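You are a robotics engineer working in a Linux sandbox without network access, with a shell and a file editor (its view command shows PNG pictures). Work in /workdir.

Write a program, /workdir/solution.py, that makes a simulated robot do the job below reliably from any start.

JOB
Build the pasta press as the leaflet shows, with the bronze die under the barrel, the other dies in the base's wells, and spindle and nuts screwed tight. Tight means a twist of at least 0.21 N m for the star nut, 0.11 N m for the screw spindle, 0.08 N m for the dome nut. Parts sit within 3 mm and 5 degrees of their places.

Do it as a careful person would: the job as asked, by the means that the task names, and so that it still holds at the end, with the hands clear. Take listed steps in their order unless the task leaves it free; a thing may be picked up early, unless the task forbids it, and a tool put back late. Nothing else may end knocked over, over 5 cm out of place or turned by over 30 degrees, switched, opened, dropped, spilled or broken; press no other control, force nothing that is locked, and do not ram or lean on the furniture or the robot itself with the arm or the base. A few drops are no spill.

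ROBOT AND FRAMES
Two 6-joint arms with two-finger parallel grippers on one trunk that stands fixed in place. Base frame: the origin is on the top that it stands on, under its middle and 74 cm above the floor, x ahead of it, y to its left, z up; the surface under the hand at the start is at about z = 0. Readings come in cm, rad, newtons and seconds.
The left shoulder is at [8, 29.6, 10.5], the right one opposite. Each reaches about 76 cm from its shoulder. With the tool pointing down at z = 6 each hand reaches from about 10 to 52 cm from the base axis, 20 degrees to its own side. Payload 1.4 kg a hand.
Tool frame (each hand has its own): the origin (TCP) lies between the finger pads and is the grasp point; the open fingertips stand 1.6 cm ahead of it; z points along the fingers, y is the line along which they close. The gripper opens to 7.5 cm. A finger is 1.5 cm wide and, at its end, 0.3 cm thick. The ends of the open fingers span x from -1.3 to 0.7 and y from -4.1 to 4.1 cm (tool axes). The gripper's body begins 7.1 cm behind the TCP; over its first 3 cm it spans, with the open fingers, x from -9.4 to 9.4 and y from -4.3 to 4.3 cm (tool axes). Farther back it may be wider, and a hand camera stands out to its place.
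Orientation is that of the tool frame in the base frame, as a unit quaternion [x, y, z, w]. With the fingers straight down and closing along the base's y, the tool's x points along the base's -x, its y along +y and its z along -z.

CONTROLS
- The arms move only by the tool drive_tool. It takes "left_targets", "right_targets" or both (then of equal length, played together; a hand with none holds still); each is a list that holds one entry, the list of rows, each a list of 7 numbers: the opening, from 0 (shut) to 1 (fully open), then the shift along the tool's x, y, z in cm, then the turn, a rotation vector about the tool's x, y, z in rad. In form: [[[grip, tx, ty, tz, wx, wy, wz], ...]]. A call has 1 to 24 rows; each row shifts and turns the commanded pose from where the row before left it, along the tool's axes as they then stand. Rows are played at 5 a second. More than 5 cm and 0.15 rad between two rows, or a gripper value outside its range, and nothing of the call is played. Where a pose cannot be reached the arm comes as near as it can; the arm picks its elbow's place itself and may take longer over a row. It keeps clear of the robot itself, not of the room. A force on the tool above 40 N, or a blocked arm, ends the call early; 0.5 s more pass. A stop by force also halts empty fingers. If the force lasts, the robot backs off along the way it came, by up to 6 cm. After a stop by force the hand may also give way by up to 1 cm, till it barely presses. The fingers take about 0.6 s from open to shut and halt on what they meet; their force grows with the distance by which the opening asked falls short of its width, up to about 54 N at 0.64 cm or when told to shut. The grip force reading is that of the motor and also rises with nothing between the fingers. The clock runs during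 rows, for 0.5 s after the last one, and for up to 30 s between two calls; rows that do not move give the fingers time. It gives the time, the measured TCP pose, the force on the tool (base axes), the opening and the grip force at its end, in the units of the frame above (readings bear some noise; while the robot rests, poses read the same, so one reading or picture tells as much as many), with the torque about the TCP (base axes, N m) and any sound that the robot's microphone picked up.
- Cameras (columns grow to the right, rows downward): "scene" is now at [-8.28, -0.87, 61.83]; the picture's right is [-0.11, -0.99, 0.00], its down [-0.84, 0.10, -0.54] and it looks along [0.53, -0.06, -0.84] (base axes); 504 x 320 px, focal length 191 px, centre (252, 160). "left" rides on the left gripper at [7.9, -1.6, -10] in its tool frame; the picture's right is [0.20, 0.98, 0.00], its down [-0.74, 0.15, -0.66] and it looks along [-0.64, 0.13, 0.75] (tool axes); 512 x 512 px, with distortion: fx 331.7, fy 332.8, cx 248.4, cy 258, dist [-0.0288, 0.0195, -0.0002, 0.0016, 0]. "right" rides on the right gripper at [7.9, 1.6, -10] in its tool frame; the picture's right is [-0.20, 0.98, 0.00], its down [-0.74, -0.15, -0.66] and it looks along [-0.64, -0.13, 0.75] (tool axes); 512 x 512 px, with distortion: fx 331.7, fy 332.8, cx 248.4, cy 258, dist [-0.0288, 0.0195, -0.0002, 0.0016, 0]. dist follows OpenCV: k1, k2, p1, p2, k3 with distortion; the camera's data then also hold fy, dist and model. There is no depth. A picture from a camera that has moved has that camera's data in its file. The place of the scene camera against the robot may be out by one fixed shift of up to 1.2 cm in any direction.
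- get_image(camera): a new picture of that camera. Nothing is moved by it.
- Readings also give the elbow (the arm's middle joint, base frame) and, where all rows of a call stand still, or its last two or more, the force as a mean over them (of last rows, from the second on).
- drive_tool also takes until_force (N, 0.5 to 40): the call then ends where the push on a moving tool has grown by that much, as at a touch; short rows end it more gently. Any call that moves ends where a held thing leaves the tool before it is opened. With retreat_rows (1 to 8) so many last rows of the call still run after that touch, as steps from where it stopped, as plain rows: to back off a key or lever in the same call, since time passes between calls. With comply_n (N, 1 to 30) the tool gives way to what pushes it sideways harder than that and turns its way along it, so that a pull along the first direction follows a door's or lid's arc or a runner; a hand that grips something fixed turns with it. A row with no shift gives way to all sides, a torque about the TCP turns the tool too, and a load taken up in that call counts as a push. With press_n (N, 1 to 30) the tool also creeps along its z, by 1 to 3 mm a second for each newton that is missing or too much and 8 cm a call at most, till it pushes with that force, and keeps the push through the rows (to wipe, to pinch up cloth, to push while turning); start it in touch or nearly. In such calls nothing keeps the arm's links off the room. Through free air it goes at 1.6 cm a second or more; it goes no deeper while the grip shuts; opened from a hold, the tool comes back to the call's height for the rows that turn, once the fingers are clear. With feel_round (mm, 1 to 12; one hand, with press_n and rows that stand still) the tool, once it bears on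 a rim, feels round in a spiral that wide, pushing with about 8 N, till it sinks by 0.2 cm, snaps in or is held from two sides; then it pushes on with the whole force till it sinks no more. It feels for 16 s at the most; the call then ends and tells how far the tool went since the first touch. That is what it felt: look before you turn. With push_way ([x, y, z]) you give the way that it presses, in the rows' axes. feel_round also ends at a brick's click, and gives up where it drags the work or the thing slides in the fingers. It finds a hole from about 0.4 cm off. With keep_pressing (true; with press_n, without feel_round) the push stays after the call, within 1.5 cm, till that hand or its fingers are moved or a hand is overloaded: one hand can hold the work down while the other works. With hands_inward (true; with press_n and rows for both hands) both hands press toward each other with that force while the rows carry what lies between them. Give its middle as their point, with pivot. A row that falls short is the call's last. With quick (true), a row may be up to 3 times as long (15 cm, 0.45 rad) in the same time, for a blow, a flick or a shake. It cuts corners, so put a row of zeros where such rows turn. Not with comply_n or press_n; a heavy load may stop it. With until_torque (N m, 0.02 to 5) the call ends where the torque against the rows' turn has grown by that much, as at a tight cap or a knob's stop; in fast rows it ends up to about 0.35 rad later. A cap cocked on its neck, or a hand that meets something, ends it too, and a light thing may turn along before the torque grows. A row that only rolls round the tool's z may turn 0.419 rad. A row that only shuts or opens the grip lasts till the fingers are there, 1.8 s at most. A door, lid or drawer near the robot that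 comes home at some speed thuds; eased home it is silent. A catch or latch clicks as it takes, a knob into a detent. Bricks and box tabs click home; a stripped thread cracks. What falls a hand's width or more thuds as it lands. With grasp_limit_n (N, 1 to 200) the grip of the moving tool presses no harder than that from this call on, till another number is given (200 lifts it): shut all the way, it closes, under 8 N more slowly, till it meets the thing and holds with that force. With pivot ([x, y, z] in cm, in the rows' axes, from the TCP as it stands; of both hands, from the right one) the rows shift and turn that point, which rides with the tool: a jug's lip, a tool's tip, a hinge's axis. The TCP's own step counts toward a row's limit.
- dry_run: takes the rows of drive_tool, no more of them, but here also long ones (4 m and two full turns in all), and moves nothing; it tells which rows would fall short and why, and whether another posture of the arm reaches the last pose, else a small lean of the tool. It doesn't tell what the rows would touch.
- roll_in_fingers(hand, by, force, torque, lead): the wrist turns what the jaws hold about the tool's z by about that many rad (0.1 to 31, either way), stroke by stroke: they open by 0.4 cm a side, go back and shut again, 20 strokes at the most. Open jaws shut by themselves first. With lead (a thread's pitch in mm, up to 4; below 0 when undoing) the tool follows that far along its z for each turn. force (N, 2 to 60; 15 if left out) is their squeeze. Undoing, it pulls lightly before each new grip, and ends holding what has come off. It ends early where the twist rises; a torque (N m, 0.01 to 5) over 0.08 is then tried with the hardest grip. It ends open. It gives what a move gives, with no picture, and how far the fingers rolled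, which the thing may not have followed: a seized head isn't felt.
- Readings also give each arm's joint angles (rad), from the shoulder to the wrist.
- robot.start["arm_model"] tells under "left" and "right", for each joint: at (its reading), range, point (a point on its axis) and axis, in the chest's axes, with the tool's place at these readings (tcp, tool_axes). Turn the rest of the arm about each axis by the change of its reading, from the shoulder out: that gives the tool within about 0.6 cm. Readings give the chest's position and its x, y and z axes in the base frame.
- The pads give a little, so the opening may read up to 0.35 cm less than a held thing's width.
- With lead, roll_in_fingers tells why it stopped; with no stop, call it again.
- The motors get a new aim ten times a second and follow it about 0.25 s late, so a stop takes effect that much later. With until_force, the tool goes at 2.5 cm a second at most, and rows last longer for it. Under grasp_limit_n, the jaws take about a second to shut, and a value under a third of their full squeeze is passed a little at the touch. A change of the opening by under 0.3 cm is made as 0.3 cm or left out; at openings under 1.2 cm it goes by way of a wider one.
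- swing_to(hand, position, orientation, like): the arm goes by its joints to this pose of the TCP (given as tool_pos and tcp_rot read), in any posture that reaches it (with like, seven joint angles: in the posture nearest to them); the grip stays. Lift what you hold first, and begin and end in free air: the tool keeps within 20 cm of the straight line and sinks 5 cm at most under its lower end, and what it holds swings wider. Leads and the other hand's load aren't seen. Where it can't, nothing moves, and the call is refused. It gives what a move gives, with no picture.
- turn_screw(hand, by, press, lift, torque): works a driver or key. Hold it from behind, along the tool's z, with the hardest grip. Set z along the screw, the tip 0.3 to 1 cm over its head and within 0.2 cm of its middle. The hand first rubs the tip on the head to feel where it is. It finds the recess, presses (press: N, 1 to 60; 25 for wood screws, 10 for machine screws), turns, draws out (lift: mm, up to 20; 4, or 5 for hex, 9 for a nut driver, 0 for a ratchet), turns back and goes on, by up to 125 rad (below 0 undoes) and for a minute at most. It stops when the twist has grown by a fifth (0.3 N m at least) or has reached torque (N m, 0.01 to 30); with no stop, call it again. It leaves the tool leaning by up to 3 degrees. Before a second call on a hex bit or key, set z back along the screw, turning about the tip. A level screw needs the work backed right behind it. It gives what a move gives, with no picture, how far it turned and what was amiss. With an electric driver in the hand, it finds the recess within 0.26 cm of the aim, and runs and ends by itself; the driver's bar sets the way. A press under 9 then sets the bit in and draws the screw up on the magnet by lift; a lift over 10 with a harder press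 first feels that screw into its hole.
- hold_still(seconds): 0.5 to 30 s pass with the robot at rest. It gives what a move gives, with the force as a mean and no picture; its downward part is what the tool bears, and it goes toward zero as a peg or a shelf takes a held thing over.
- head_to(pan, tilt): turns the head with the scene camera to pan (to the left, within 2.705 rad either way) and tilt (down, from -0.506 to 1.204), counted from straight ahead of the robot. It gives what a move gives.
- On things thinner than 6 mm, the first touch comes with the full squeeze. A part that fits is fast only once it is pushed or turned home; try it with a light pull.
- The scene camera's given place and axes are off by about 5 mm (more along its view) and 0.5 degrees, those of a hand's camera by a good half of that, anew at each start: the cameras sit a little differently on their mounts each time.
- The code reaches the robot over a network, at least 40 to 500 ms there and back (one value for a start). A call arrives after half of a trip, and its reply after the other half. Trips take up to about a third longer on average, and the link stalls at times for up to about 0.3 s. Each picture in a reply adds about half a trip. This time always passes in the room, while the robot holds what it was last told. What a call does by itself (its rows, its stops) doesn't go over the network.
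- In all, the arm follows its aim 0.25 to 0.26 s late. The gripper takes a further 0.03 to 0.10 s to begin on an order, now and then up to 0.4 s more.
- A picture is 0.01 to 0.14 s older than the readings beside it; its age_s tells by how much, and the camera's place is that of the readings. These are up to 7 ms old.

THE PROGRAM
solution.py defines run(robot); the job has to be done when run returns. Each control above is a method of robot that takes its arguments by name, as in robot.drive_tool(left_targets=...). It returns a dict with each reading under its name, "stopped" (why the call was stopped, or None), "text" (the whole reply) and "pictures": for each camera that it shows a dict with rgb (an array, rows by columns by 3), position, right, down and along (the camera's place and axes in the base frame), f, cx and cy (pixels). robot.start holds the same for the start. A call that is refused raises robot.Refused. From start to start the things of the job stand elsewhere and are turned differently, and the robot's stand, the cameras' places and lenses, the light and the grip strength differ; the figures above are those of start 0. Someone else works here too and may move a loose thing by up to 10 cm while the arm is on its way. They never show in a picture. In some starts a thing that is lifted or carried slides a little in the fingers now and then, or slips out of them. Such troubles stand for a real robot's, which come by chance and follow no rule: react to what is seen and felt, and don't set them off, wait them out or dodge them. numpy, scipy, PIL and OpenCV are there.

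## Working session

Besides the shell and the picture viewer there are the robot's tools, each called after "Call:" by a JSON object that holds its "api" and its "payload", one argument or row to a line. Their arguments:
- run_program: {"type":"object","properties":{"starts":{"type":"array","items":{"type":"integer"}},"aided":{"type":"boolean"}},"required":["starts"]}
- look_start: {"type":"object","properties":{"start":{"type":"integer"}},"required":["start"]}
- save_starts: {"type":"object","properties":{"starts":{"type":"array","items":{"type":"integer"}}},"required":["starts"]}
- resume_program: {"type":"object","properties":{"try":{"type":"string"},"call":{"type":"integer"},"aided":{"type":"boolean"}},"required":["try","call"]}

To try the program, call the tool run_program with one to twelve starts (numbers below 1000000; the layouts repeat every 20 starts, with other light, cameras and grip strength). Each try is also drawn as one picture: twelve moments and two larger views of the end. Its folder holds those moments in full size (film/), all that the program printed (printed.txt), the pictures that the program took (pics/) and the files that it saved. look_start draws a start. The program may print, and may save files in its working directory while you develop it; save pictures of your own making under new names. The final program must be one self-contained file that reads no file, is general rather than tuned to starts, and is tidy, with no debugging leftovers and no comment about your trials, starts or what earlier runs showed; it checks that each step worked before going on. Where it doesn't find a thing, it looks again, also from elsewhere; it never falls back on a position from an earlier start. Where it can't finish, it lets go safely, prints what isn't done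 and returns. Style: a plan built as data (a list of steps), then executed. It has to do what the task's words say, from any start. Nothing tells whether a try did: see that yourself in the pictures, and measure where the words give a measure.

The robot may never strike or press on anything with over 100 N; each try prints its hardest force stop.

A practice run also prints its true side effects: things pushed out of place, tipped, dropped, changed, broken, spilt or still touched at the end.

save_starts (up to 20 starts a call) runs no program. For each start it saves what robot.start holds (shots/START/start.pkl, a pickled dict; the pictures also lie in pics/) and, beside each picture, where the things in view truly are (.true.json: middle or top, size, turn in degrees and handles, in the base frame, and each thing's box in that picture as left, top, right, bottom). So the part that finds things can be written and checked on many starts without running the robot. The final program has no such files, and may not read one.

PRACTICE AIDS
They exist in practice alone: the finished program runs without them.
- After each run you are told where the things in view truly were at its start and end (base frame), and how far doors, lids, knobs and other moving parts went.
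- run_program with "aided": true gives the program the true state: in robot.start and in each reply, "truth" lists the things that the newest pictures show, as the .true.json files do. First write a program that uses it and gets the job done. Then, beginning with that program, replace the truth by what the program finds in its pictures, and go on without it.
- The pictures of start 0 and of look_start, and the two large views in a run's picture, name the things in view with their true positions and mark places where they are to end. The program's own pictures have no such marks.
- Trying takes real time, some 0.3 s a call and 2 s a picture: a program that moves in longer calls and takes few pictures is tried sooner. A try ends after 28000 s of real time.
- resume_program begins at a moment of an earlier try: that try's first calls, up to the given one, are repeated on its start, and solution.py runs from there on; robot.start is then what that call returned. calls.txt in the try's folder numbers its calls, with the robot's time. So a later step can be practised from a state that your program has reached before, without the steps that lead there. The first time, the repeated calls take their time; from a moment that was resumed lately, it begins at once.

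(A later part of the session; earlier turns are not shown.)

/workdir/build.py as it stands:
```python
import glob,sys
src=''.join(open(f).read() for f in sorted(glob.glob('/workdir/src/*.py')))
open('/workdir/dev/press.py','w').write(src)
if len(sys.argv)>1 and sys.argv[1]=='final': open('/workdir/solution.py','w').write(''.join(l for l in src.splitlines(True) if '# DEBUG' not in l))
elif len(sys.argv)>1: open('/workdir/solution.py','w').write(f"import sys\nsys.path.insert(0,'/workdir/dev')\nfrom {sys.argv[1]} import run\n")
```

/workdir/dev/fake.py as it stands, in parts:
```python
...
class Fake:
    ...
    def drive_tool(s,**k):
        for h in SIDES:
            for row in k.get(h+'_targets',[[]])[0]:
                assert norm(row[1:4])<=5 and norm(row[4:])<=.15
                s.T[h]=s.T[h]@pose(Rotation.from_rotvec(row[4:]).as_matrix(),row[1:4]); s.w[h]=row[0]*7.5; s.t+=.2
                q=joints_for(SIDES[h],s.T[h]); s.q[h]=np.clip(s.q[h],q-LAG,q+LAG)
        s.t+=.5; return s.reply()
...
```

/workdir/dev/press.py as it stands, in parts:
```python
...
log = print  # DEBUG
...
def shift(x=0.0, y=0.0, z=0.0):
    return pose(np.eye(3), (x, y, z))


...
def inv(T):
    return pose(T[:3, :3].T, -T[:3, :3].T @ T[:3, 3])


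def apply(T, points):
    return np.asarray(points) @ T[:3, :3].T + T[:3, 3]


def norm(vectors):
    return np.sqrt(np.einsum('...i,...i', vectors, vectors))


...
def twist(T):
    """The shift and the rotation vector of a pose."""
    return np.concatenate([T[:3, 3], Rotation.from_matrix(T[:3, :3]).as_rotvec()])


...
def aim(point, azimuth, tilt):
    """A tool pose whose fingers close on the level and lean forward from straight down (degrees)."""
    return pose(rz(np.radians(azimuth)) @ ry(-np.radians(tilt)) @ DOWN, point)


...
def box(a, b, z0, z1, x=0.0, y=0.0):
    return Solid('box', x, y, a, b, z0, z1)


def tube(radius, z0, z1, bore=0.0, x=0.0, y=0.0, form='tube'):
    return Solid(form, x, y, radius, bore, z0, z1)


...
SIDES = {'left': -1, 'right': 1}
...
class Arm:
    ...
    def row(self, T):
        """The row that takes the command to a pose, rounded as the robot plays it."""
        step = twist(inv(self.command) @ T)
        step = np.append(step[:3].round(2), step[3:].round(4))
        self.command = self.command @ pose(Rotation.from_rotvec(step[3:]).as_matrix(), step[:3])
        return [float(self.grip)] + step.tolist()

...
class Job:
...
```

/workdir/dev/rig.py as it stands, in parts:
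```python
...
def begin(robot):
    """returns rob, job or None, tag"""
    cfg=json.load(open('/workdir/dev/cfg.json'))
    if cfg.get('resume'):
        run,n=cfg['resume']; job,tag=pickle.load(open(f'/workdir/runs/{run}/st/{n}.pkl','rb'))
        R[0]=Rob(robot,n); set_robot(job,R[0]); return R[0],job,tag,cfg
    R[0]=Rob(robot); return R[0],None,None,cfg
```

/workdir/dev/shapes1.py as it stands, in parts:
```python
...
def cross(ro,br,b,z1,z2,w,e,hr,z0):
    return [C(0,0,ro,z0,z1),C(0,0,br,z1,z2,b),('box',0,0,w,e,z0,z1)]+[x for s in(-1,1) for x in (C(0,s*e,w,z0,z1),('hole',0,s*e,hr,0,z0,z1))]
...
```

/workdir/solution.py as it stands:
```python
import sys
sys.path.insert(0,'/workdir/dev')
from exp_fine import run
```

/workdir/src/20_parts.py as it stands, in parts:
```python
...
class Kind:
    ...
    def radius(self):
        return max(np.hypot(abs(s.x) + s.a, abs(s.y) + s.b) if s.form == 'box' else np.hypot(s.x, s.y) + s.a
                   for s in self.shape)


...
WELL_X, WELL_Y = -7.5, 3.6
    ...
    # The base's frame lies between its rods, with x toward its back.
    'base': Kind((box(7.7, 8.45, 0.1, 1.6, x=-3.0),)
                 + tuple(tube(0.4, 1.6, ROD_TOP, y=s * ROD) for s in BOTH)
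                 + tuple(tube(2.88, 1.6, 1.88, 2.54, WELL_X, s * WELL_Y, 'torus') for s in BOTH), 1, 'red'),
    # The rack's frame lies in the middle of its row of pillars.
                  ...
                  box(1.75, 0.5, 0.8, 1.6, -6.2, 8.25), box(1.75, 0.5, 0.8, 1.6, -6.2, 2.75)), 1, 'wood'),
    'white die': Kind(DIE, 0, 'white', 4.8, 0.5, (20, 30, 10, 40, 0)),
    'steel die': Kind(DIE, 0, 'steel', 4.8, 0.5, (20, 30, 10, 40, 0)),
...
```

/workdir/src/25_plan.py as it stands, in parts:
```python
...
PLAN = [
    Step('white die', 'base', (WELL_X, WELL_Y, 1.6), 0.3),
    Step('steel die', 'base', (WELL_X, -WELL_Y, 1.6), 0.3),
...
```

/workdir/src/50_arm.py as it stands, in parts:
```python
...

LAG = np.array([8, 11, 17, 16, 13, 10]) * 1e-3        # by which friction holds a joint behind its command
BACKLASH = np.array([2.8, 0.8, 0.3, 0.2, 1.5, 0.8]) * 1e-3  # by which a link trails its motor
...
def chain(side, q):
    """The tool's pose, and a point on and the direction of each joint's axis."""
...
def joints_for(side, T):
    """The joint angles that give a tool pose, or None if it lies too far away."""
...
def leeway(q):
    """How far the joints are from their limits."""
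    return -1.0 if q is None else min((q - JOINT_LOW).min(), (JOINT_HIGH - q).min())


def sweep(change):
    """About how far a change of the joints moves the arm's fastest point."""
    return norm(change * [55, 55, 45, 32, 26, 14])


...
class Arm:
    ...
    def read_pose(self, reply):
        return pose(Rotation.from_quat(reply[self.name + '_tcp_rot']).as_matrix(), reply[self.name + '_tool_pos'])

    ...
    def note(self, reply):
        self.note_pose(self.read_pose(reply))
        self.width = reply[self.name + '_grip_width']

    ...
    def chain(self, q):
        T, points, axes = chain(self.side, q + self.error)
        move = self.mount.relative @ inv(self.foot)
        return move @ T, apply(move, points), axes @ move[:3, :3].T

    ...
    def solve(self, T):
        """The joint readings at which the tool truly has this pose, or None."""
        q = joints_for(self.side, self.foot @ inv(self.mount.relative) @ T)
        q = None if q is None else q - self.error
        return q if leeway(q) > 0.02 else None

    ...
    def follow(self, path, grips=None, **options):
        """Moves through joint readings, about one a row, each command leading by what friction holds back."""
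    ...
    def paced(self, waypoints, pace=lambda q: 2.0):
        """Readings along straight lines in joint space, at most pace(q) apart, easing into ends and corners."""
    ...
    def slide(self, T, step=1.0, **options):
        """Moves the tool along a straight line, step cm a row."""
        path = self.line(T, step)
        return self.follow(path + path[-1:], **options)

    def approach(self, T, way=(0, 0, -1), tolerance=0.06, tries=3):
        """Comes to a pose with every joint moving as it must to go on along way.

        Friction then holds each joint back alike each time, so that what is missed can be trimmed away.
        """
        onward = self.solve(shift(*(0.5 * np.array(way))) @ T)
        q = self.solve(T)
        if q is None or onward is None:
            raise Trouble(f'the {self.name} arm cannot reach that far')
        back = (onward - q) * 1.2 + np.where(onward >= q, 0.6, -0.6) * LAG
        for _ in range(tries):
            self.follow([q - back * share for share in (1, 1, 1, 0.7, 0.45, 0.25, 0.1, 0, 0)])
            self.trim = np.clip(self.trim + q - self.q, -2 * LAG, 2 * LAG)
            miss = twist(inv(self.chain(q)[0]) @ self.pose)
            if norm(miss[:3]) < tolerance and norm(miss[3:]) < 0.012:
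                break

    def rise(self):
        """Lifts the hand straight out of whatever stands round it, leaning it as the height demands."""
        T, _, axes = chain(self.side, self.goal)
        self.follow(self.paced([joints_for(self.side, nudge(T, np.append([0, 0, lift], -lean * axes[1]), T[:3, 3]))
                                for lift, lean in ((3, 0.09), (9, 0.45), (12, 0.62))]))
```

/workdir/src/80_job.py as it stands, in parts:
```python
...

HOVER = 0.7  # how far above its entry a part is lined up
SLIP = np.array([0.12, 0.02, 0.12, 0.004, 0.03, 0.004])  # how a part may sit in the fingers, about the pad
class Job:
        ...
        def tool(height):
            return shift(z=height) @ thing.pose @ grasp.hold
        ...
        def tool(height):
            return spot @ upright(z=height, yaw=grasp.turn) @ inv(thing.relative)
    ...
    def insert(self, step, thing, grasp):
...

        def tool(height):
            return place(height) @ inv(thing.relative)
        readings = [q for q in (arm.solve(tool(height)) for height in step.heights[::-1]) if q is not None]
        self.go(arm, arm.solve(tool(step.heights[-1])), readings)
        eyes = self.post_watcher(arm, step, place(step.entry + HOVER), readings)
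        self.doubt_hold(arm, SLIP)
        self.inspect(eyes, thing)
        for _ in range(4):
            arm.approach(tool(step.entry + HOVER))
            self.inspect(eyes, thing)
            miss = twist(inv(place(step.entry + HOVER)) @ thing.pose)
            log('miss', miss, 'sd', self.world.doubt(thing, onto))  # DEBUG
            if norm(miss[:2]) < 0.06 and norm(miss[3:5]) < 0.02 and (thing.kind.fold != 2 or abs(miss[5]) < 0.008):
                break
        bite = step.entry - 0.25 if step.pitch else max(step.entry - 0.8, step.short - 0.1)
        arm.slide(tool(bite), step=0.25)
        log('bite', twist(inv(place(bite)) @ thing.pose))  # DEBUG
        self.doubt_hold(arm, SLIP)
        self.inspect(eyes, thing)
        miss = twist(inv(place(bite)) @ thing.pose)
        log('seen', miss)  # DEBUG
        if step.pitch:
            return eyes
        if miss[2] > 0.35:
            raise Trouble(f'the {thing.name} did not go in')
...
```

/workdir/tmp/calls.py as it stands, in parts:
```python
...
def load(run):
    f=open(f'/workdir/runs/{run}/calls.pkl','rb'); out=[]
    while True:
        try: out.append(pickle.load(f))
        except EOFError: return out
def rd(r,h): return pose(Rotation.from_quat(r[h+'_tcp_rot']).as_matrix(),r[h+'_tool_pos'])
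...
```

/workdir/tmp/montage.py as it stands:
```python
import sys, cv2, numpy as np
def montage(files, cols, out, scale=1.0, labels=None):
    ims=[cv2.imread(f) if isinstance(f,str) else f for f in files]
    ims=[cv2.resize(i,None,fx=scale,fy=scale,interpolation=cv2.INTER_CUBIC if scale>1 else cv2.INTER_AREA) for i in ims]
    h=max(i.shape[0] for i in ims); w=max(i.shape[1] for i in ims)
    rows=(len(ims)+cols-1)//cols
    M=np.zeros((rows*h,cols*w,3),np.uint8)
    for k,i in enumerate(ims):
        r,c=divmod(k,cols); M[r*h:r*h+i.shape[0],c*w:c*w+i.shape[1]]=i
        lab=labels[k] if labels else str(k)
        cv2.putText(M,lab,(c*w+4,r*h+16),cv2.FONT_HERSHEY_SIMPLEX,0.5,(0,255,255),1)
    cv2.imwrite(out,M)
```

Call:
{"api": "run_program", "payload": {
  "starts": [101],
  "aided": true
}}

```text
start 101: the program ran to its end; ended at 273 s after 88 calls; force stops 0; side effects: none; picture: runs/015_start101/film.png
truly, at the start (base frame, cm): press base middle [31.0, 10.1, 10.8], turned -87.0 degrees; short pillar middle [42.7, 36.8, 3.6], turned -77.0 degrees; long pillar middle [41.5, 42.2, 5.6], turned -77.0 degrees; brass washer middle [35.5, 40.8, 1.8], turned -77.0 degrees; short pillar middle [45.2, 26.1, 3.6], turned -77.0 degrees; long pillar middle [43.9, 31.4, 5.6], turned -77.0 degrees; brass washer middle [36.7, 35.4, 1.8], turned -77.0 degrees; die plate middle [17.4, -11.3, 0.7], turned -121.0 degrees; crosshead bar middle [13.4, 16.6, 1.1], turned -91.0 degrees; bronze die middle [34.0, -4.5, 0.7], turned -110.0 degrees; white die middle [34.0, -12.7, 0.7], turned -85.0 degrees; brass barrel middle [36.3, -20.2, 3.1], turned -91.0 degrees; nylon piston middle [27.4, -25.3, 2.5], turned -108.0 degrees; hand wheel middle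 [33.0, -35.9, 1.2], turned -86.0 degrees; star nut middle [18.8, 32.4, 1.0], turned -78.0 degrees; screw spindle middle [38.2, 27.4, 6.8], turned -77.0 degrees
truly, at the end (base frame, cm): press base middle [31.0, 10.1, 10.8], turned -87.0 degrees; short pillar middle [42.7, 36.8, 3.6], turned -77.0 degrees; long pillar middle [41.5, 42.2, 5.6], turned -77.0 degrees; brass washer middle [35.5, 40.8, 1.8], turned -77.0 degrees; short pillar middle [45.2, 26.1, 3.6], turned -77.0 degrees; long pillar middle [43.9, 31.4, 5.6], turned -77.0 degrees; brass washer middle [36.7, 35.4, 1.8], turned -77.0 degrees; die plate middle [17.4, -11.3, 0.7], turned -121.0 degrees; crosshead bar middle [13.4, 16.6, 1.1], turned -91.0 degrees; bronze die middle [34.0, -4.5, 0.7], turned -110.0 degrees; white die middle [34.0, -12.7, 0.7], turned -85.0 degrees; steel die middle [31.0, 51.2, 0.7], turned -66.0 degrees; brass barrel middle [36.3, -20.2, 3.1], turned -91.0 degrees; nylon piston middle [27.4, -25.3, 2.5], turned -108.0 degrees; hand wheel middle [33.0, -35.9, 1.2], turned -86.0 degrees; star nut middle [18.8, 32.4, 1.0], turned -78.0 degrees
```

```bash
cd /workdir && cat > tmp/a.py <<'E'
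from calls import *
np.set_printoptions(precision=2,suppress=True,linewidth=200)
O=pickle.load(open(f'runs/{sys.argv[1]}/fine.pkl','rb'))
for tag in dict.fromkeys(o[0] for o in O):
    for i in range(2):
        q=np.array([o[2][i] for o in O if o[0]==tag])[1:]*1e3; p=np.array([o[3][i] for o in O if o[0]==tag])[1:]*10
        print(tag,i,'q mean',q.mean(0).round(1),'sd',q.std(0).round(1),'| mm mean',p.mean(0),'sd',p.std(0))
E
python tmp/a.py 015_start101
```

```text
d1 0 q mean [ 1.2 -0.2  2.8 -1.2  3.2 -1.1] sd [3.1 3.5 3.4 3.3 2.7 2.4] | mm mean [-0.01  0.26 -0.93] sd [0.88 0.55 1.64]
d1 1 q mean [ 0.7  2.3  2.3  1.2 -1.4 -1.8] sd [1.9 3.5 5.2 3.8 2.9 2.5] | mm mean [-0.36  0.31 -1.77] sd [0.92 0.64 1.92]
d2 0 q mean [ 2.1 -0.7  4.2 -0.7  3.   1.1] sd [3.3 2.4 3.  2.5 3.4 2.8] | mm mean [-0.3  -0.14 -1.39] sd [0.37 0.54 0.84]
d2 1 q mean [ 1.2  3.4  1.3  3.7  1.9 -3.7] sd [2.1 2.1 3.8 3.1 2.6 1.8] | mm mean [-0.6  -0.21 -1.96] sd [0.56 0.37 0.79]
c1 0 q mean [ 2.  -1.5  0.1  0.2  5.  -3.3] sd [3.  2.6 2.8 2.1 3.1 2.4] | mm mean [-0.24  0.4   0.13] sd [0.32 0.46 0.46]
c1 1 q mean [ 0.1  2.3 -4.7  4.4 -4.8 -5.8] sd [2.3 2.7 2.1 2.3 3.7 2.3] | mm mean [-0.01  0.59  0.46] sd [0.36 0.36 0.46]
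c2 0 q mean [ 3.8 -0.5  0.9  0.9  8.3 -1.3] sd [3.7 3.2 4.2 4.2 3.8 3. ] | mm mean [-0.32  0.42 -0.59] sd [0.49 0.57 0.76]
c2 1 q mean [ 1.   2.5 -4.6  5.5 -4.8 -5.1] sd [2.  2.7 4.8 4.5 2.6 2.1] | mm mean [-0.25  0.83  0.19] sd [0.6  0.3  0.76]
c3 0 q mean [ 2.6 -1.8 -1.7  4.7  3.6 -3.3] sd [3.2 2.3 2.8 3.4 3.1 2.7] | mm mean [-0.95 -0.13  0.23] sd [0.49 0.75 0.5 ]
c3 1 q mean [-0.4  0.4 -6.4 10.6 -5.6 -8.1] sd [1.7 2.4 2.9 3.  2.5 2.6] | mm mean [-1.13  0.27  0.71] sd [0.51 0.5  0.95]
c4 0 q mean [ 2.6 -2.4 -3.6  5.2  4.8 -4.4] sd [3.5 1.7 2.4 2.9 3.5 2.3] | mm mean [-0.96  0.1   0.98] sd [0.42 0.59 0.62]
c4 1 q mean [-2.1 -1.5 -5.4  7.3 -8.6 -8.9] sd [1.9 2.5 2.7 2.4 3.1 2. ] | mm mean [-0.81  0.27  1.29] sd [0.37 0.35 0.78]
```

```bash
cd /workdir && cat > tmp/a.py <<'E'
from calls import *
np.set_printoptions(precision=2,suppress=True,linewidth=200)
C=load('015_start101')
for h in SIDES:
    E=[];Q=[]
    for c in C[6:]:
        r=c[2]; j=np.array(r[h+'_joint angles'])[[0,1,3,4,5,6]]
        q=joints_for(SIDES[h],rd(r,h)); Q.append((j,q)); 
        E.append(twist(inv(chain(SIDES[h],j)[0])@rd(r,h)))
    E=np.array(E); Q=np.array(Q); print(h,'pose-FK(j): mm',10*E[:,:3].std(0),'mrad',1e3*E[:,3:].std(0),'q-j sd',1e3*(Q[:,1]-Q[:,0]).std(0), 'mean',1e3*(Q[:,1]-Q[:,0]).mean(0))
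    print(np.unique(Q[:,0,0]),np.unique(Q[:,0,4]))
O=pickle.load(open(f'runs/015_start101/fine.pkl','rb'))
for tag in dict.fromkeys(o[0] for o in O):
    for i,h in enumerate(SIDES):
        j=np.array([np.array(c[2][h+'_joint angles'])[[0,1,3,4,5,6]]-o[1] for c,o in zip(C[5:],O) if o[0]==tag])[1:]
        print(tag,h,'joint reading sd',1e3*j.std(0))
E
python tmp/a.py
```

```text
left pose-FK(j): mm [0.28 0.19 0.21] mrad [1.14 1.29 0.85] q-j sd [1.21 1.09 1.14 1.1  1.59 1.06] mean [ 0.11 -0.08 -0.1  -0.01  0.18  0.1 ]
[-0.26 -0.26 -0.26 -0.26 -0.26 -0.26 -0.25 -0.25 -0.25 -0.25 -0.25 -0.24 -0.24] [1.24 1.24 1.24 1.24 1.25 1.25 1.25 1.25 1.25 1.25 1.26 1.26 1.26]
right pose-FK(j): mm [0.28 0.22 0.19] mrad [1.26 1.18 1.05] q-j sd [1.1  1.   1.16 1.3  1.7  1.22] mean [-0.12  0.33 -0.19  0.21 -0.1   0.05]
[0.17 0.18 0.18 0.18 0.18 0.18 0.18 0.19 0.19] [1.83 1.83 1.83 1.83 1.83 1.84 1.84 1.84 1.84 1.84 1.84 1.85 1.85]
d1 left joint reading sd [2.85 3.4  3.48 3.07 2.21 2.37]
d1 right joint reading sd [1.97 3.57 4.03 3.48 2.63 2.29]
d2 left joint reading sd [2.47 2.72 3.24 2.47 2.92 2.52]
d2 right joint reading sd [1.72 2.04 3.15 2.18 1.91 1.62]
c1 left joint reading sd [2.7  2.06 2.87 1.88 2.73 2.43]
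c1 right joint reading sd [2.04 2.35 1.99 2.72 3.04 2.49]
c2 left joint reading sd [3.73 3.2  3.74 3.62 3.81 2.75]
c2 right joint reading sd [2.09 2.53 4.36 4.61 2.68 2.4 ]
c3 left joint reading sd [3.24 2.53 3.15 3.1  2.82 2.25]
c3 right joint reading sd [1.41 2.17 2.5  2.88 2.72 2.54]
c4 left joint reading sd [2.98 1.7  1.91 2.54 3.16 1.89]
c4 right joint reading sd [1.79 2.75 3.25 2.72 2.04 2.01]
```

```bash
cd /workdir && python - <<'E'
s=open('src/50_arm.py').read()
s=s.replace("LAG = np.array([8, 11, 17, 16, 13, 10]) * 1e-3 ","LAG = np.array([6, 10, 15, 16, 10, 9]) * 1e-3  ")
s=s.replace("""        back = (onward - q) * 1.2 + np.where(onward >= q, 0.6, -0.6) * LAG
        for _ in range(tries):
            self.follow([q - back * share for share in (1, 1, 1, 0.7, 0.45, 0.25, 0.1, 0, 0)])
            self.trim = np.clip(self.trim + q - self.q, -2 * LAG, 2 * LAG)
            miss = twist(inv(self.chain(q)[0]) @ self.pose)
""","""        back = (onward - q) * 0.6 + np.where(onward >= q, 1.0, -1.0) * LAG
        for gain in (0.9, 0.5, 0.4)[:tries]:
            self.follow([q - back * share for share in (1, 1, 1, 0.7, 0.45, 0.25, 0.1, 0, 0)])
            self.trim = np.clip(self.trim + gain * (q - self.q), -3 * LAG, 3 * LAG)
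            miss = twist(inv(self.chain(q)[0]) @ self.pose)
            log('   approach', miss)  # DEBUG
""")
s=s.replace("""    def rise(self):""","""    def feel(self, force, radius):
        \"\"\"Presses straight down, feeling round for a hole within a radius.\"\"\"
        ahead = chain(self.side, self.solve(shift(z=-2) @ self.pose))[0]
        way = (inv(chain(self.side, self.q)[0]) @ ahead)[:3, 3]
        reply = self.robot.drive_tool(**{self.name + '_targets': [[[self.grip] + [0] * 6] * 3]}, press_n=force,
                                      feel_round=10 * radius, push_way=(way / norm(way)).tolist())
        log('   feel', reply['text'])  # DEBUG
        self.note(reply)
        self.command, self.goal = self.read_pose(reply), self.q.copy()
        self.heading, self.trim = np.zeros(6), np.zeros(6)

    def rise(self):""")
open('src/50_arm.py','w').write(s)
s=open('src/80_job.py').read()
s=s.replace("for _ in range(4):\n            arm.approach(tool(step.entry + HOVER))","for _ in range(2):\n            arm.approach(tool(step.entry + HOVER), tolerance=0.09)")
s=s.replace("if norm(miss[:2]) < 0.06 and","if norm(miss[:2]) < 0.12 and")
s=s.replace("""        arm.slide(tool(bite), step=0.25)
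""","""        arm.feel(6, 0.3)
""")
s=s.replace("HOVER = 0.7","HOVER = 0.5")
open('src/80_job.py','w').write(s)
s=open('src/25_plan.py').read()
s=s.replace("1.6), 0.3)","1.6), 0.45)")
open('src/25_plan.py','w').write(s)
s=open('src/20_parts.py').read()
s=s.replace("tube(2.88, 1.6, 1.88, 2.54, WELL_X, s * WELL_Y, 'torus')","tube(2.88, 1.6, 2.05, 2.52, WELL_X, s * WELL_Y)").replace("box(7.7, 8.45, 0.1, 1.6, x=-3.0)","box(7.7, 8.45, 0.25, 1.6, x=-3.0)")
s=s.replace("4.8, 0.5, (20","4.8, 0.65, (20")
open('src/20_parts.py','w').write(s)
E
python build.py steps; echo '{"until":4,"resume":["013_start101",16]}' > dev/cfg.json
```

```text
(no output)
```

Call:
{"api": "resume_program", "payload": {
  "try": "013_start101",
  "call": 16,
  "aided": true
}}

```text
start 101: the program ran to its end; ended at 73 s after 10 calls; force stops 0; side effects: none; picture: runs/016_start101/film.png
truly, at the start (base frame, cm): press base middle [31.0, 10.1, 10.8], turned -87.0 degrees; short pillar middle [42.7, 36.8, 3.6], turned -77.0 degrees; long pillar middle [41.5, 42.2, 5.6], turned -77.0 degrees; brass washer middle [35.5, 40.8, 1.8], turned -77.0 degrees; short pillar middle [45.2, 26.1, 3.6], turned -77.0 degrees; long pillar middle [43.9, 31.4, 5.6], turned -77.0 degrees; brass washer middle [36.7, 35.4, 1.8], turned -77.0 degrees; die plate middle [17.4, -11.3, 0.7], turned -121.0 degrees; crosshead bar middle [13.4, 16.6, 1.1], turned -91.0 degrees; bronze die middle [34.0, -4.5, 0.7], turned -110.0 degrees; white die middle [34.0, -12.7, 0.7], turned -85.0 degrees; brass barrel middle [36.3, -20.2, 3.1], turned -91.0 degrees; nylon piston middle [27.4, -25.3, 2.5], turned -108.0 degrees; hand wheel middle [33.0, -35.9, 1.2], turned -86.0 degrees; star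 nut middle [18.8, 32.4, 1.0], turned -78.0 degrees; screw spindle middle [38.2, 27.4, 6.8], turned -77.0 degrees
truly, at the end (base frame, cm): press base middle [31.0, 10.1, 10.8], turned -87.0 degrees; short pillar middle [42.7, 36.8, 3.6], turned -77.0 degrees; long pillar middle [41.5, 42.2, 5.6], turned -77.0 degrees; brass washer middle [35.5, 40.8, 1.8], turned -77.0 degrees; long pillar middle [43.9, 31.4, 5.6], turned -77.0 degrees; brass washer middle [36.7, 35.4, 1.8], turned -77.0 degrees; die plate middle [17.4, -11.3, 0.7], turned -121.0 degrees; crosshead bar middle [13.4, 16.6, 1.1], turned -91.0 degrees; bronze die middle [34.0, -4.5, 0.7], turned -110.0 degrees; white die middle [33.4, -13.0, 0.7], turned -82.0 degrees; steel die middle [31.0, 51.2, 0.7], turned -66.0 degrees; brass barrel middle [36.3, -20.2, 3.1], turned -91.0 degrees; nylon piston middle [27.4, -25.3, 2.5], turned -108.0 degrees; hand wheel middle [33.0, -35.9, 1.2], turned -86.0 degrees; star nut middle [17.8, 42.8, 1.0], turned -114.0 degrees; dome nut middle [24.6, -35.4, 1.0], turned -100.0 degrees
real 22 cpu 2
```

```bash
cd /workdir && cat runs/016_start101/log.txt | cut -c1-220; python tmp/calls.py 016_start101 16 70 2>&1 | tail -12; python tmp/ov.py 016_start101 "19 22" 2 0.6; cat tmp/ov.py
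```

```text
  16   51.8 STEP 0 white die
  16   51.8 direct left 1.49 20.00
  19   60.6    look left barrel 0.92 d1.8; bronze die 0.96 d2.7; white die 0.86 d2.0
  22   64.2    look left barrel 0.89 d0.7; bronze die 0.91 d0.7; white die 0.84 d0.6
  23   67.1    approach [-0.9 -0.5 -1.9 mm -0.0 -0.4 0.3 deg]
  24   69.6    approach [-1.9 -0.0 -3.4 mm -0.2 -0.5 0.2 deg]
  25   71.2 gripped 4.60 off [-2.0 -0.3 -3.3 mm -0.0 -0.5 0.2 deg]
  26   73.2 STOPPED stopped in row 4 (left hand): the held thing left the tool; the commanded pose is now the measured one
  26   73.2                                 ~~~~~~^^^^^^^^^
  File "/workdir/dev/press.py", line 1513, in do
    self.insert(step, *self.fetch(step))
                       ~~~~~~~~~~^^^^^^
  File "/workdir/dev/press.py", line 1435, in fetch
    self.pick(thing, grasp)
    ~~~~~~~~~^^^^^^^^^^^^^^
  File "/workdir/dev/press.py", line 1393, in pick
    arm.slide(shift(z=lift) @ arm.chain(arm.goal)[0], step=0.8)
    ~~~~~~~~~^^^^^^^^^^^^^^^^^^^^^^^^^^^^^^^^^^^^^^^^^^^^^^^^^^
  File "/workdir/dev/press.py", line 947, in slide
    return self.follow(path + path[-1:], **options)
           ~~~~~~~~~~~^^^^^^^^^^^^^^^^^^^^^^^^^^^^^
  File "/workdir/dev/press.py", line 910, in follow
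    raise Trouble(f"the {self.name} arm stopped: {reply['stopped'] or 'out of reach'}")
press.Trouble: the left arm stopped: stopped in row 4 (left hand): the held thing left the tool; the commanded pose is now the measured one

17 l 24 t 58.0 cmd-q [ 13.8  26.4 -65.3  41.1  -3.3  21.7] dq [0. 0. 0. 0. 0. 0.] lastdcmd [  77.8  217.  -135.2   98.9   15.1   30.7] F [-4.   4.6 -6.1] pos [37.3, -1.98, 25.68] 6.4
18 l 10 t 60.6 cmd-q [ 17.9  38.6 -84.7  53.8  -6.3  14.7] dq [ 214.8  608.  -371.6  180.5   45.2   44.9] lastdcmd [ 50.6 144.5 -91.8  45.4   9.6   8.8] F [-4.7  8.8 -3.8] pos [33.59, -12.78, 8.37] 6.4
20 l 3 t 62.5 cmd-q [ 18.5  32.9 -43.7  19.4 -14.   15.4] dq [  5.5  11.6  20.5 -33.   -0.5   1. ] lastdcmd [  2.8   4.   14.  -17.   -4.3   0.6] F [ 0.6 -0.1  1.9] pos [33.52, -13.21, 7.35] 6.4
21 l 5 t 64.2 cmd-q [ 18.3  10.1 -28.4  10.7 -23.7  15.3] dq [   1.7    3.6  120.7 -118.2   -0.1    1.6] lastdcmd [  1.4   5.   97.9 -93.1  -7.4   1.2] F [ 1.6 -3.   2.1] pos [33.45, -13.28, 4.12] 6.4
23 l 9 t 67.1 cmd-q [ 18.5  19.7 -31.5  15.5  -1.6  21.2] dq [ -0.    2.3  39.2 -44.7  -8.5  -5.6] lastdcmd [  2.9   4.7  11.4 -12.1   4.7   4.2] F [ 1.3 -1.1  2.5] pos [33.39, -13.4, 3.05] 6.4
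24 l 9 t 69.6 cmd-q [ 17.3  27.8 -32.5  16.4  -4.4  23.1] dq [ 0.1  0.5 -7.8  6.1  2.9  1.2] lastdcmd [  2.9   4.6  11.6 -12.1   4.6   4.2] F [ 0.2 -0.8  2.3] pos [33.45, -13.42, 3.23] 6.4
25 l 2 t 71.2 cmd-q [ 17.   32.3 -35.6  19.4  -5.7  24.5] dq [-0.3  0.   2.  -2.  -0.1 -0.3] lastdcmd [0. 0. 0. 0. 0. 0.] F [-3.7  7.5  1.8] pos [33.46, -13.41, 3.18] 4.6
26 l 8 t 73.2 cmd-q [  11.7   52.9 -203.4  166.   -10.2   14.4] dq [ -2.5  -2.3 -93.6  98.8   0.5   0.1] lastdcmd [  -3.2   27.4 -114.    98.3   -1.7   -4.2] F [-0.6 -0.4  0.4] pos [33.54, -13.28, 5.63] 0.0
import sys,glob; sys.path.insert(0,'/workdir/tmp')
from montage import *
a=sys.argv; fs=sorted(glob.glob(f'/workdir/runs/{a[1]}*/ov/*.jpg'))
ids=eval(a[2]); fs=[f for f in fs if int(f[-8:-4]) in ids]
montage(fs,int(a[3]) if len(a)>3 else 3,'/workdir/tmp/m0.png',float(a[4]) if len(a)>4 else .6,[f[-8:-4] for f in fs])Traceback (most recent call last):
  File "/workdir/tmp/ov.py", line 4, in <module>
    ids=eval(a[2]); fs=[f for f in fs if int(f[-8:-4]) in ids]
  File "<string>", line 1
    19 22
       ^^
SyntaxError: invalid syntax
```

```bash
cd /workdir && cat > dev/exp_lag.py <<'E'
from rig import *
def run(robot):
    rob,_,_,cfg=begin(robot); job=Job(rob); w=job.world
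    for a in w.arms: a.rise()
    for a in w.arms: a.follow(a.paced([a.rest],lambda q:5))
    out=[]; rng=np.random.default_rng(int(abs(rob.start['left_tool_pos'][0]*100)))
    def go(qs):
        kw={a.name+'_targets':[[a.row(chain(a.side,q)[0]) for q in qs]] for a in w.arms}
        r=rob.drive_tool(**kw); return [joints_for(a.side,a.read_pose(r))-qs[-1] for a in w.arms],r
    q=w.arms[0].rest
    for k in range(22):
        while True:
            rr=rng.uniform(18,58); az=np.radians(50)
            n=joints_for(-1,aim((6+rr*np.cos(az),30+rr*np.sin(az),rng.uniform(14,28)),50+rng.uniform(-60,60),rng.uniform(15,65)))
            if leeway(n)>0.15: break
        path=np.linspace(q,n,int(sweep(n-q)/3)+3)[1:]
        for i in range(0,len(path),24): go(path[i:i+24])
        q=n; sg=rng.choice([-1,1],6)
        for s in (sg,-sg):
            e,r=go([q-s*0.07*x for x in (.33,.66,1,1,1,.75,.5,.35,.2,.1,0,0)]); out.append((q,s,e,r['stopped']))
    pickle.dump(out,open('lag.pkl','wb'))
E
python build.py exp_lag; echo '{"until":4}' > dev/cfg.json
```

```text
(no output)
```

Call:
{"api": "run_program", "payload": {
  "starts": [101,102,104],
  "aided": true
}}

```text
start 101: the program ran to its end; ended at 253 s after 78 calls; force stops 0; side effects: none; picture: runs/017_start101/film.png
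truly, at the start (base frame, cm): press base middle [31.0, 10.1, 10.8], turned -87.0 degrees; short pillar middle [42.7, 36.8, 3.6], turned -77.0 degrees; long pillar middle [41.5, 42.2, 5.6], turned -77.0 degrees; brass washer middle [35.5, 40.8, 1.8], turned -77.0 degrees; short pillar middle [45.2, 26.1, 3.6], turned -77.0 degrees; long pillar middle [43.9, 31.4, 5.6], turned -77.0 degrees; brass washer middle [36.7, 35.4, 1.8], turned -77.0 degrees; die plate middle [17.4, -11.3, 0.7], turned -121.0 degrees; crosshead bar middle [13.4, 16.6, 1.1], turned -91.0 degrees; bronze die middle [34.0, -4.5, 0.7], turned -110.0 degrees; white die middle [34.0, -12.7, 0.7], turned -85.0 degrees; brass barrel middle [36.3, -20.2, 3.1], turned -91.0 degrees; nylon piston middle [27.4, -25.3, 2.5], turned -108.0 degrees; hand wheel middle [33.0, -35.9, 1.2], turned -86.0 degrees; star nut middle [18.8, 32.4, 1.0], turned -78.0 degrees; screw spindle middle [38.2, 27.4, 6.8], turned -77.0 degrees
truly, at the end (base frame, cm): press base middle [31.0, 10.1, 10.8], turned -87.0 degrees; short pillar middle [42.7, 36.8, 3.6], turned -77.0 degrees; long pillar middle [41.5, 42.2, 5.6], turned -77.0 degrees; brass washer middle [35.5, 40.8, 1.8], turned -77.0 degrees; short pillar middle [45.2, 26.1, 3.6], turned -77.0 degrees; long pillar middle [43.9, 31.4, 5.6], turned -77.0 degrees; brass washer middle [36.7, 35.4, 1.8], turned -77.0 degrees; die plate middle [17.4, -11.3, 0.7], turned -121.0 degrees; crosshead bar middle [13.4, 16.6, 1.1], turned -91.0 degrees; bronze die middle [34.0, -4.5, 0.7], turned -110.0 degrees; white die middle [34.0, -12.7, 0.7], turned -85.0 degrees; steel die middle [31.0, 51.2, 0.7], turned -66.0 degrees; brass barrel middle [36.3, -20.2, 3.1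], turned -91.0 degrees; nylon piston middle [27.4, -25.3, 2.5], turned -108.0 degrees; hand wheel middle [33.0, -35.9, 1.2], turned -86.0 degrees; star nut middle [18.8, 32.4, 1.0], turned -78.0 degrees

start 102: the program ran to its end; ended at 250 s after 71 calls; force stops 0; side effects: none; picture: runs/017_start102/film.png
truly, at the start (base frame, cm): press base middle [27.5, 7.8, 10.8], turned -92.0 degrees; short pillar middle [46.8, 28.8, 3.6], turned -93.0 degrees; long pillar middle [47.1, 34.3, 5.6], turned -93.0 degrees; brass washer middle [40.9, 34.6, 1.8], turned -93.0 degrees; short pillar middle [46.3, 17.9, 3.6], turned -93.0 degrees; long pillar middle [46.5, 23.3, 5.6], turned -93.0 degrees; brass washer middle [40.6, 29.1, 1.8], turned -93.0 degrees; die plate middle [18.3, -10.8, 0.7], turned -50.0 degrees; crosshead bar middle [14.8, 24.3, 1.1], turned -90.0 degrees; bronze die middle [37.8, -6.0, 0.7], turned -77.0 degrees; white die middle [36.4, -13.7, 0.7], turned -96.0 degrees; steel die middle [39.7, 42.4, 0.7], turned -66.0 degrees; brass barrel middle [36.9, -22.3, 3.1], turned -95.0 degrees; nylon piston middle [24.0, -24.0, 2.5], turned -105.0 degrees; hand wheel middle [34.6, -34.1, 1.2], turned -88.0 degrees; star nut middle [11.4, 42.4, 1.0], turned -117.0 degrees
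truly, at the end (base frame, cm): press base middle [27.5, 7.8, 10.8], turned -92.0 degrees; short pillar middle [46.8, 28.8, 3.6], turned -93.0 degrees; long pillar middle [47.1, 34.3, 5.6], turned -93.0 degrees; brass washer middle [40.9, 34.6, 1.8], turned -93.0 degrees; short pillar middle [46.3, 17.9, 3.6], turned -93.0 degrees; long pillar middle [46.5, 23.3, 5.6], turned -93.0 degrees; brass washer middle [40.6, 29.1, 1.8], turned -93.0 degrees; die plate middle [18.3, -10.8, 0.7], turned -50.0 degrees; crosshead bar middle [14.8, 24.3, 1.1], turned -90.0 degrees; bronze die middle [37.8, -6.0, 0.7], turned -77.0 degrees; white die middle [36.4, -13.7, 0.7], turned -96.0 degrees; steel die middle [39.7, 42.4, 0.7], turned -66.0 degrees; brass barrel middle [36.9, -22.3, 3.1], turned -95.0 degrees; nylon piston middle [24.0, -24.0, 2.5], turned -105.0 degrees; hand wheel middle [34.6, -34.1, 1.2], turned -88.0 degrees; star nut middle [26.0, 50.9, 1.0], turned -74.0 degrees

start 104: the program ran to its end; ended at 257 s after 74 calls; force stops 0; side effects: none; picture: runs/017_start104/film.png
truly, at the start (base frame, cm): press base middle [30.0, 9.5, 10.8], turned -82.0 degrees; short pillar middle [42.5, 37.9, 3.6], turned -54.0 degrees; long pillar middle [39.2, 42.3, 5.6], turned -54.0 degrees; brass washer middle [34.2, 38.6, 1.8], turned -54.0 degrees; short pillar middle [49.0, 29.0, 3.6], turned -54.0 degrees; long pillar middle [45.7, 33.4, 5.6], turned -54.0 degrees; brass washer middle [37.5, 34.2, 1.8], turned -54.0 degrees; die plate middle [24.8, -10.5, 0.7], turned -106.0 degrees; crosshead bar middle [15.0, 17.3, 1.1], turned -81.0 degrees; bronze die middle [42.1, -5.7, 0.7], turned -82.0 degrees; white die middle [38.3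, -13.7, 0.7], turned -71.0 degrees; brass barrel middle [35.8, -22.0, 3.1], turned -79.0 degrees; nylon piston middle [17.4, -24.5, 2.5], turned -102.0 degrees; hand wheel middle [34.2, -36.4, 1.2], turned -72.0 degrees; star nut middle [23.3, 51.2, 1.0], turned -105.0 degrees; screw spindle middle [42.1, 27.4, 6.8], turned -54.0 degrees
truly, at the end (base frame, cm): press base middle [30.0, 9.5, 10.8], turned -82.0 degrees; short pillar middle [42.5, 37.9, 3.6], turned -54.0 degrees; long pillar middle [39.2, 42.3, 5.6], turned -54.0 degrees; brass washer middle [34.2, 38.6, 1.8], turned -54.0 degrees; short pillar middle [49.0, 29.0, 3.6], turned -54.0 degrees; long pillar middle [45.7, 33.4, 5.6], turned -54.0 degrees; brass washer middle [37.5, 34.2, 1.8], turned -54.0 degrees; die plate middle [24.8, -10.5, 0.7], turned -106.0 degrees; crosshead bar middle [15.0, 17.3, 1.1], turned -81.0 degrees; bronze die middle [42.1, -5.7, 0.7], turned -82.0 degrees; white die middle [38.3, -13.7, 0.7], turned -71.0 degrees; steel die middle [29.7, 50.5, 0.7], turned -87.0 degrees; brass barrel middle [35.8, -22.0, 3.1], turned -79.0 degrees; nylon piston middle [17.4, -24.5, 2.5], turned -102.0 degrees; hand wheel middle [34.2, -36.4, 1.2], turned -72.0 degrees; screw spindle middle [42.1, 27.4, 6.8], turned -54.0 degrees
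```

```bash
cd /workdir && cat > tmp/a.py <<'E'
from calls import *
np.set_printoptions(precision=2,suppress=True,linewidth=200)
def tau(q):
    T,p,ax=chain(-1,q); # masses at upper arm mid, elbow, forearm mid, wrist, heel, hand
    pts=[(p[1]+p[2])/2,p[2],(p[2]+p[3])/2,p[3],p[4],apply(T,[-4.4,0,-11])]; m=[.9,.6,.5,.35,.35,.9]; first=[0,0,2,3,4,5]
    return np.array([sum(mm*ax[j]@np.cross(x-p[j],[0,0,-.098]) for mm,x in list(zip(m,pts))[first[j]:]) for j in range(6)])
for run in ('101','102','104'):
    O=pickle.load(open(f'runs/017_start{run}/lag.pkl','rb'))
    for i in range(2):
        line=[]
        for j in range(6):
            t=np.array([tau(o[0])[j] for o in O]); s=np.array([o[1][j] for o in O]); e=-1e3*np.array([o[2][i][j] for o in O])
            A=np.column_stack([s,s*np.abs(t),t]) if j in(1,2,3,4) else s[:,None]*1.
            c=np.linalg.lstsq(A,e,rcond=None)[0]; line.append(f'{c.round(1)}~{(e-A@c).std():.1f}')
        print(run,i,' '.join(line))
print(np.array([tau(o[0]) for o in O]).min(0),np.array([tau(o[0]) for o in O]).max(0))
print(tau(joints_for(-1,aim((33.4,-13.4,3),-57,20))))
E
python tmp/a.py
```

```text
101 0 [8.5]~12.9 [6.8 1.9 1.2]~11.1 [ -9.6   4.9 -11.4]~37.0 [13.1  4.2 27.7]~26.4 [ 8.6 22.9 11. ]~12.5 [10.9]~9.8
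101 1 [6.2]~15.1 [4.7 2.  1.3]~12.1 [ -1.3   3.3 -11.8]~39.5 [14.8  2.4 29.2]~28.0 [12.7 14.4 11.5]~14.0 [8.5]~10.0
102 0 [7.1]~2.2 [ 7.9  1.7 -0.5]~4.5 [34.2 -3.3 -0.4]~5.7 [ 5.8 12.9  0.6]~5.9 [ 9.8 21.3 -7.9]~2.7 [11.]~3.6
102 1 [7.3]~3.1 [ 5.2  2.1 -0.4]~3.6 [-0.8  3.2 -1.1]~6.4 [9.3 9.7 1.6]~5.2 [11.3 24.1 -9.2]~3.4 [10.4]~3.3
104 0 [6.8]~2.8 [ 7.7  1.8 -0.3]~4.1 [-3.5  3.7 -1.1]~7.1 [10.7  5.7  1.2]~5.4 [ 11.9  18.9 -10. ]~2.9 [10.4]~3.8
104 1 [6.1]~3.5 [ 7.6  1.8 -0.3]~4.0 [-26.3   8.2  -1.1]~6.5 [11.6  8.5  2.1]~4.9 [10.7 18.8 -5.1]~3.3 [11.6]~3.7
[ 0.   -1.06  4.68  0.12 -0.41 -0.  ] [ 0.   10.38  5.72  1.21  0.38  0.  ]
[ 0.   11.23  5.05  0.48 -0.    0.  ]
```

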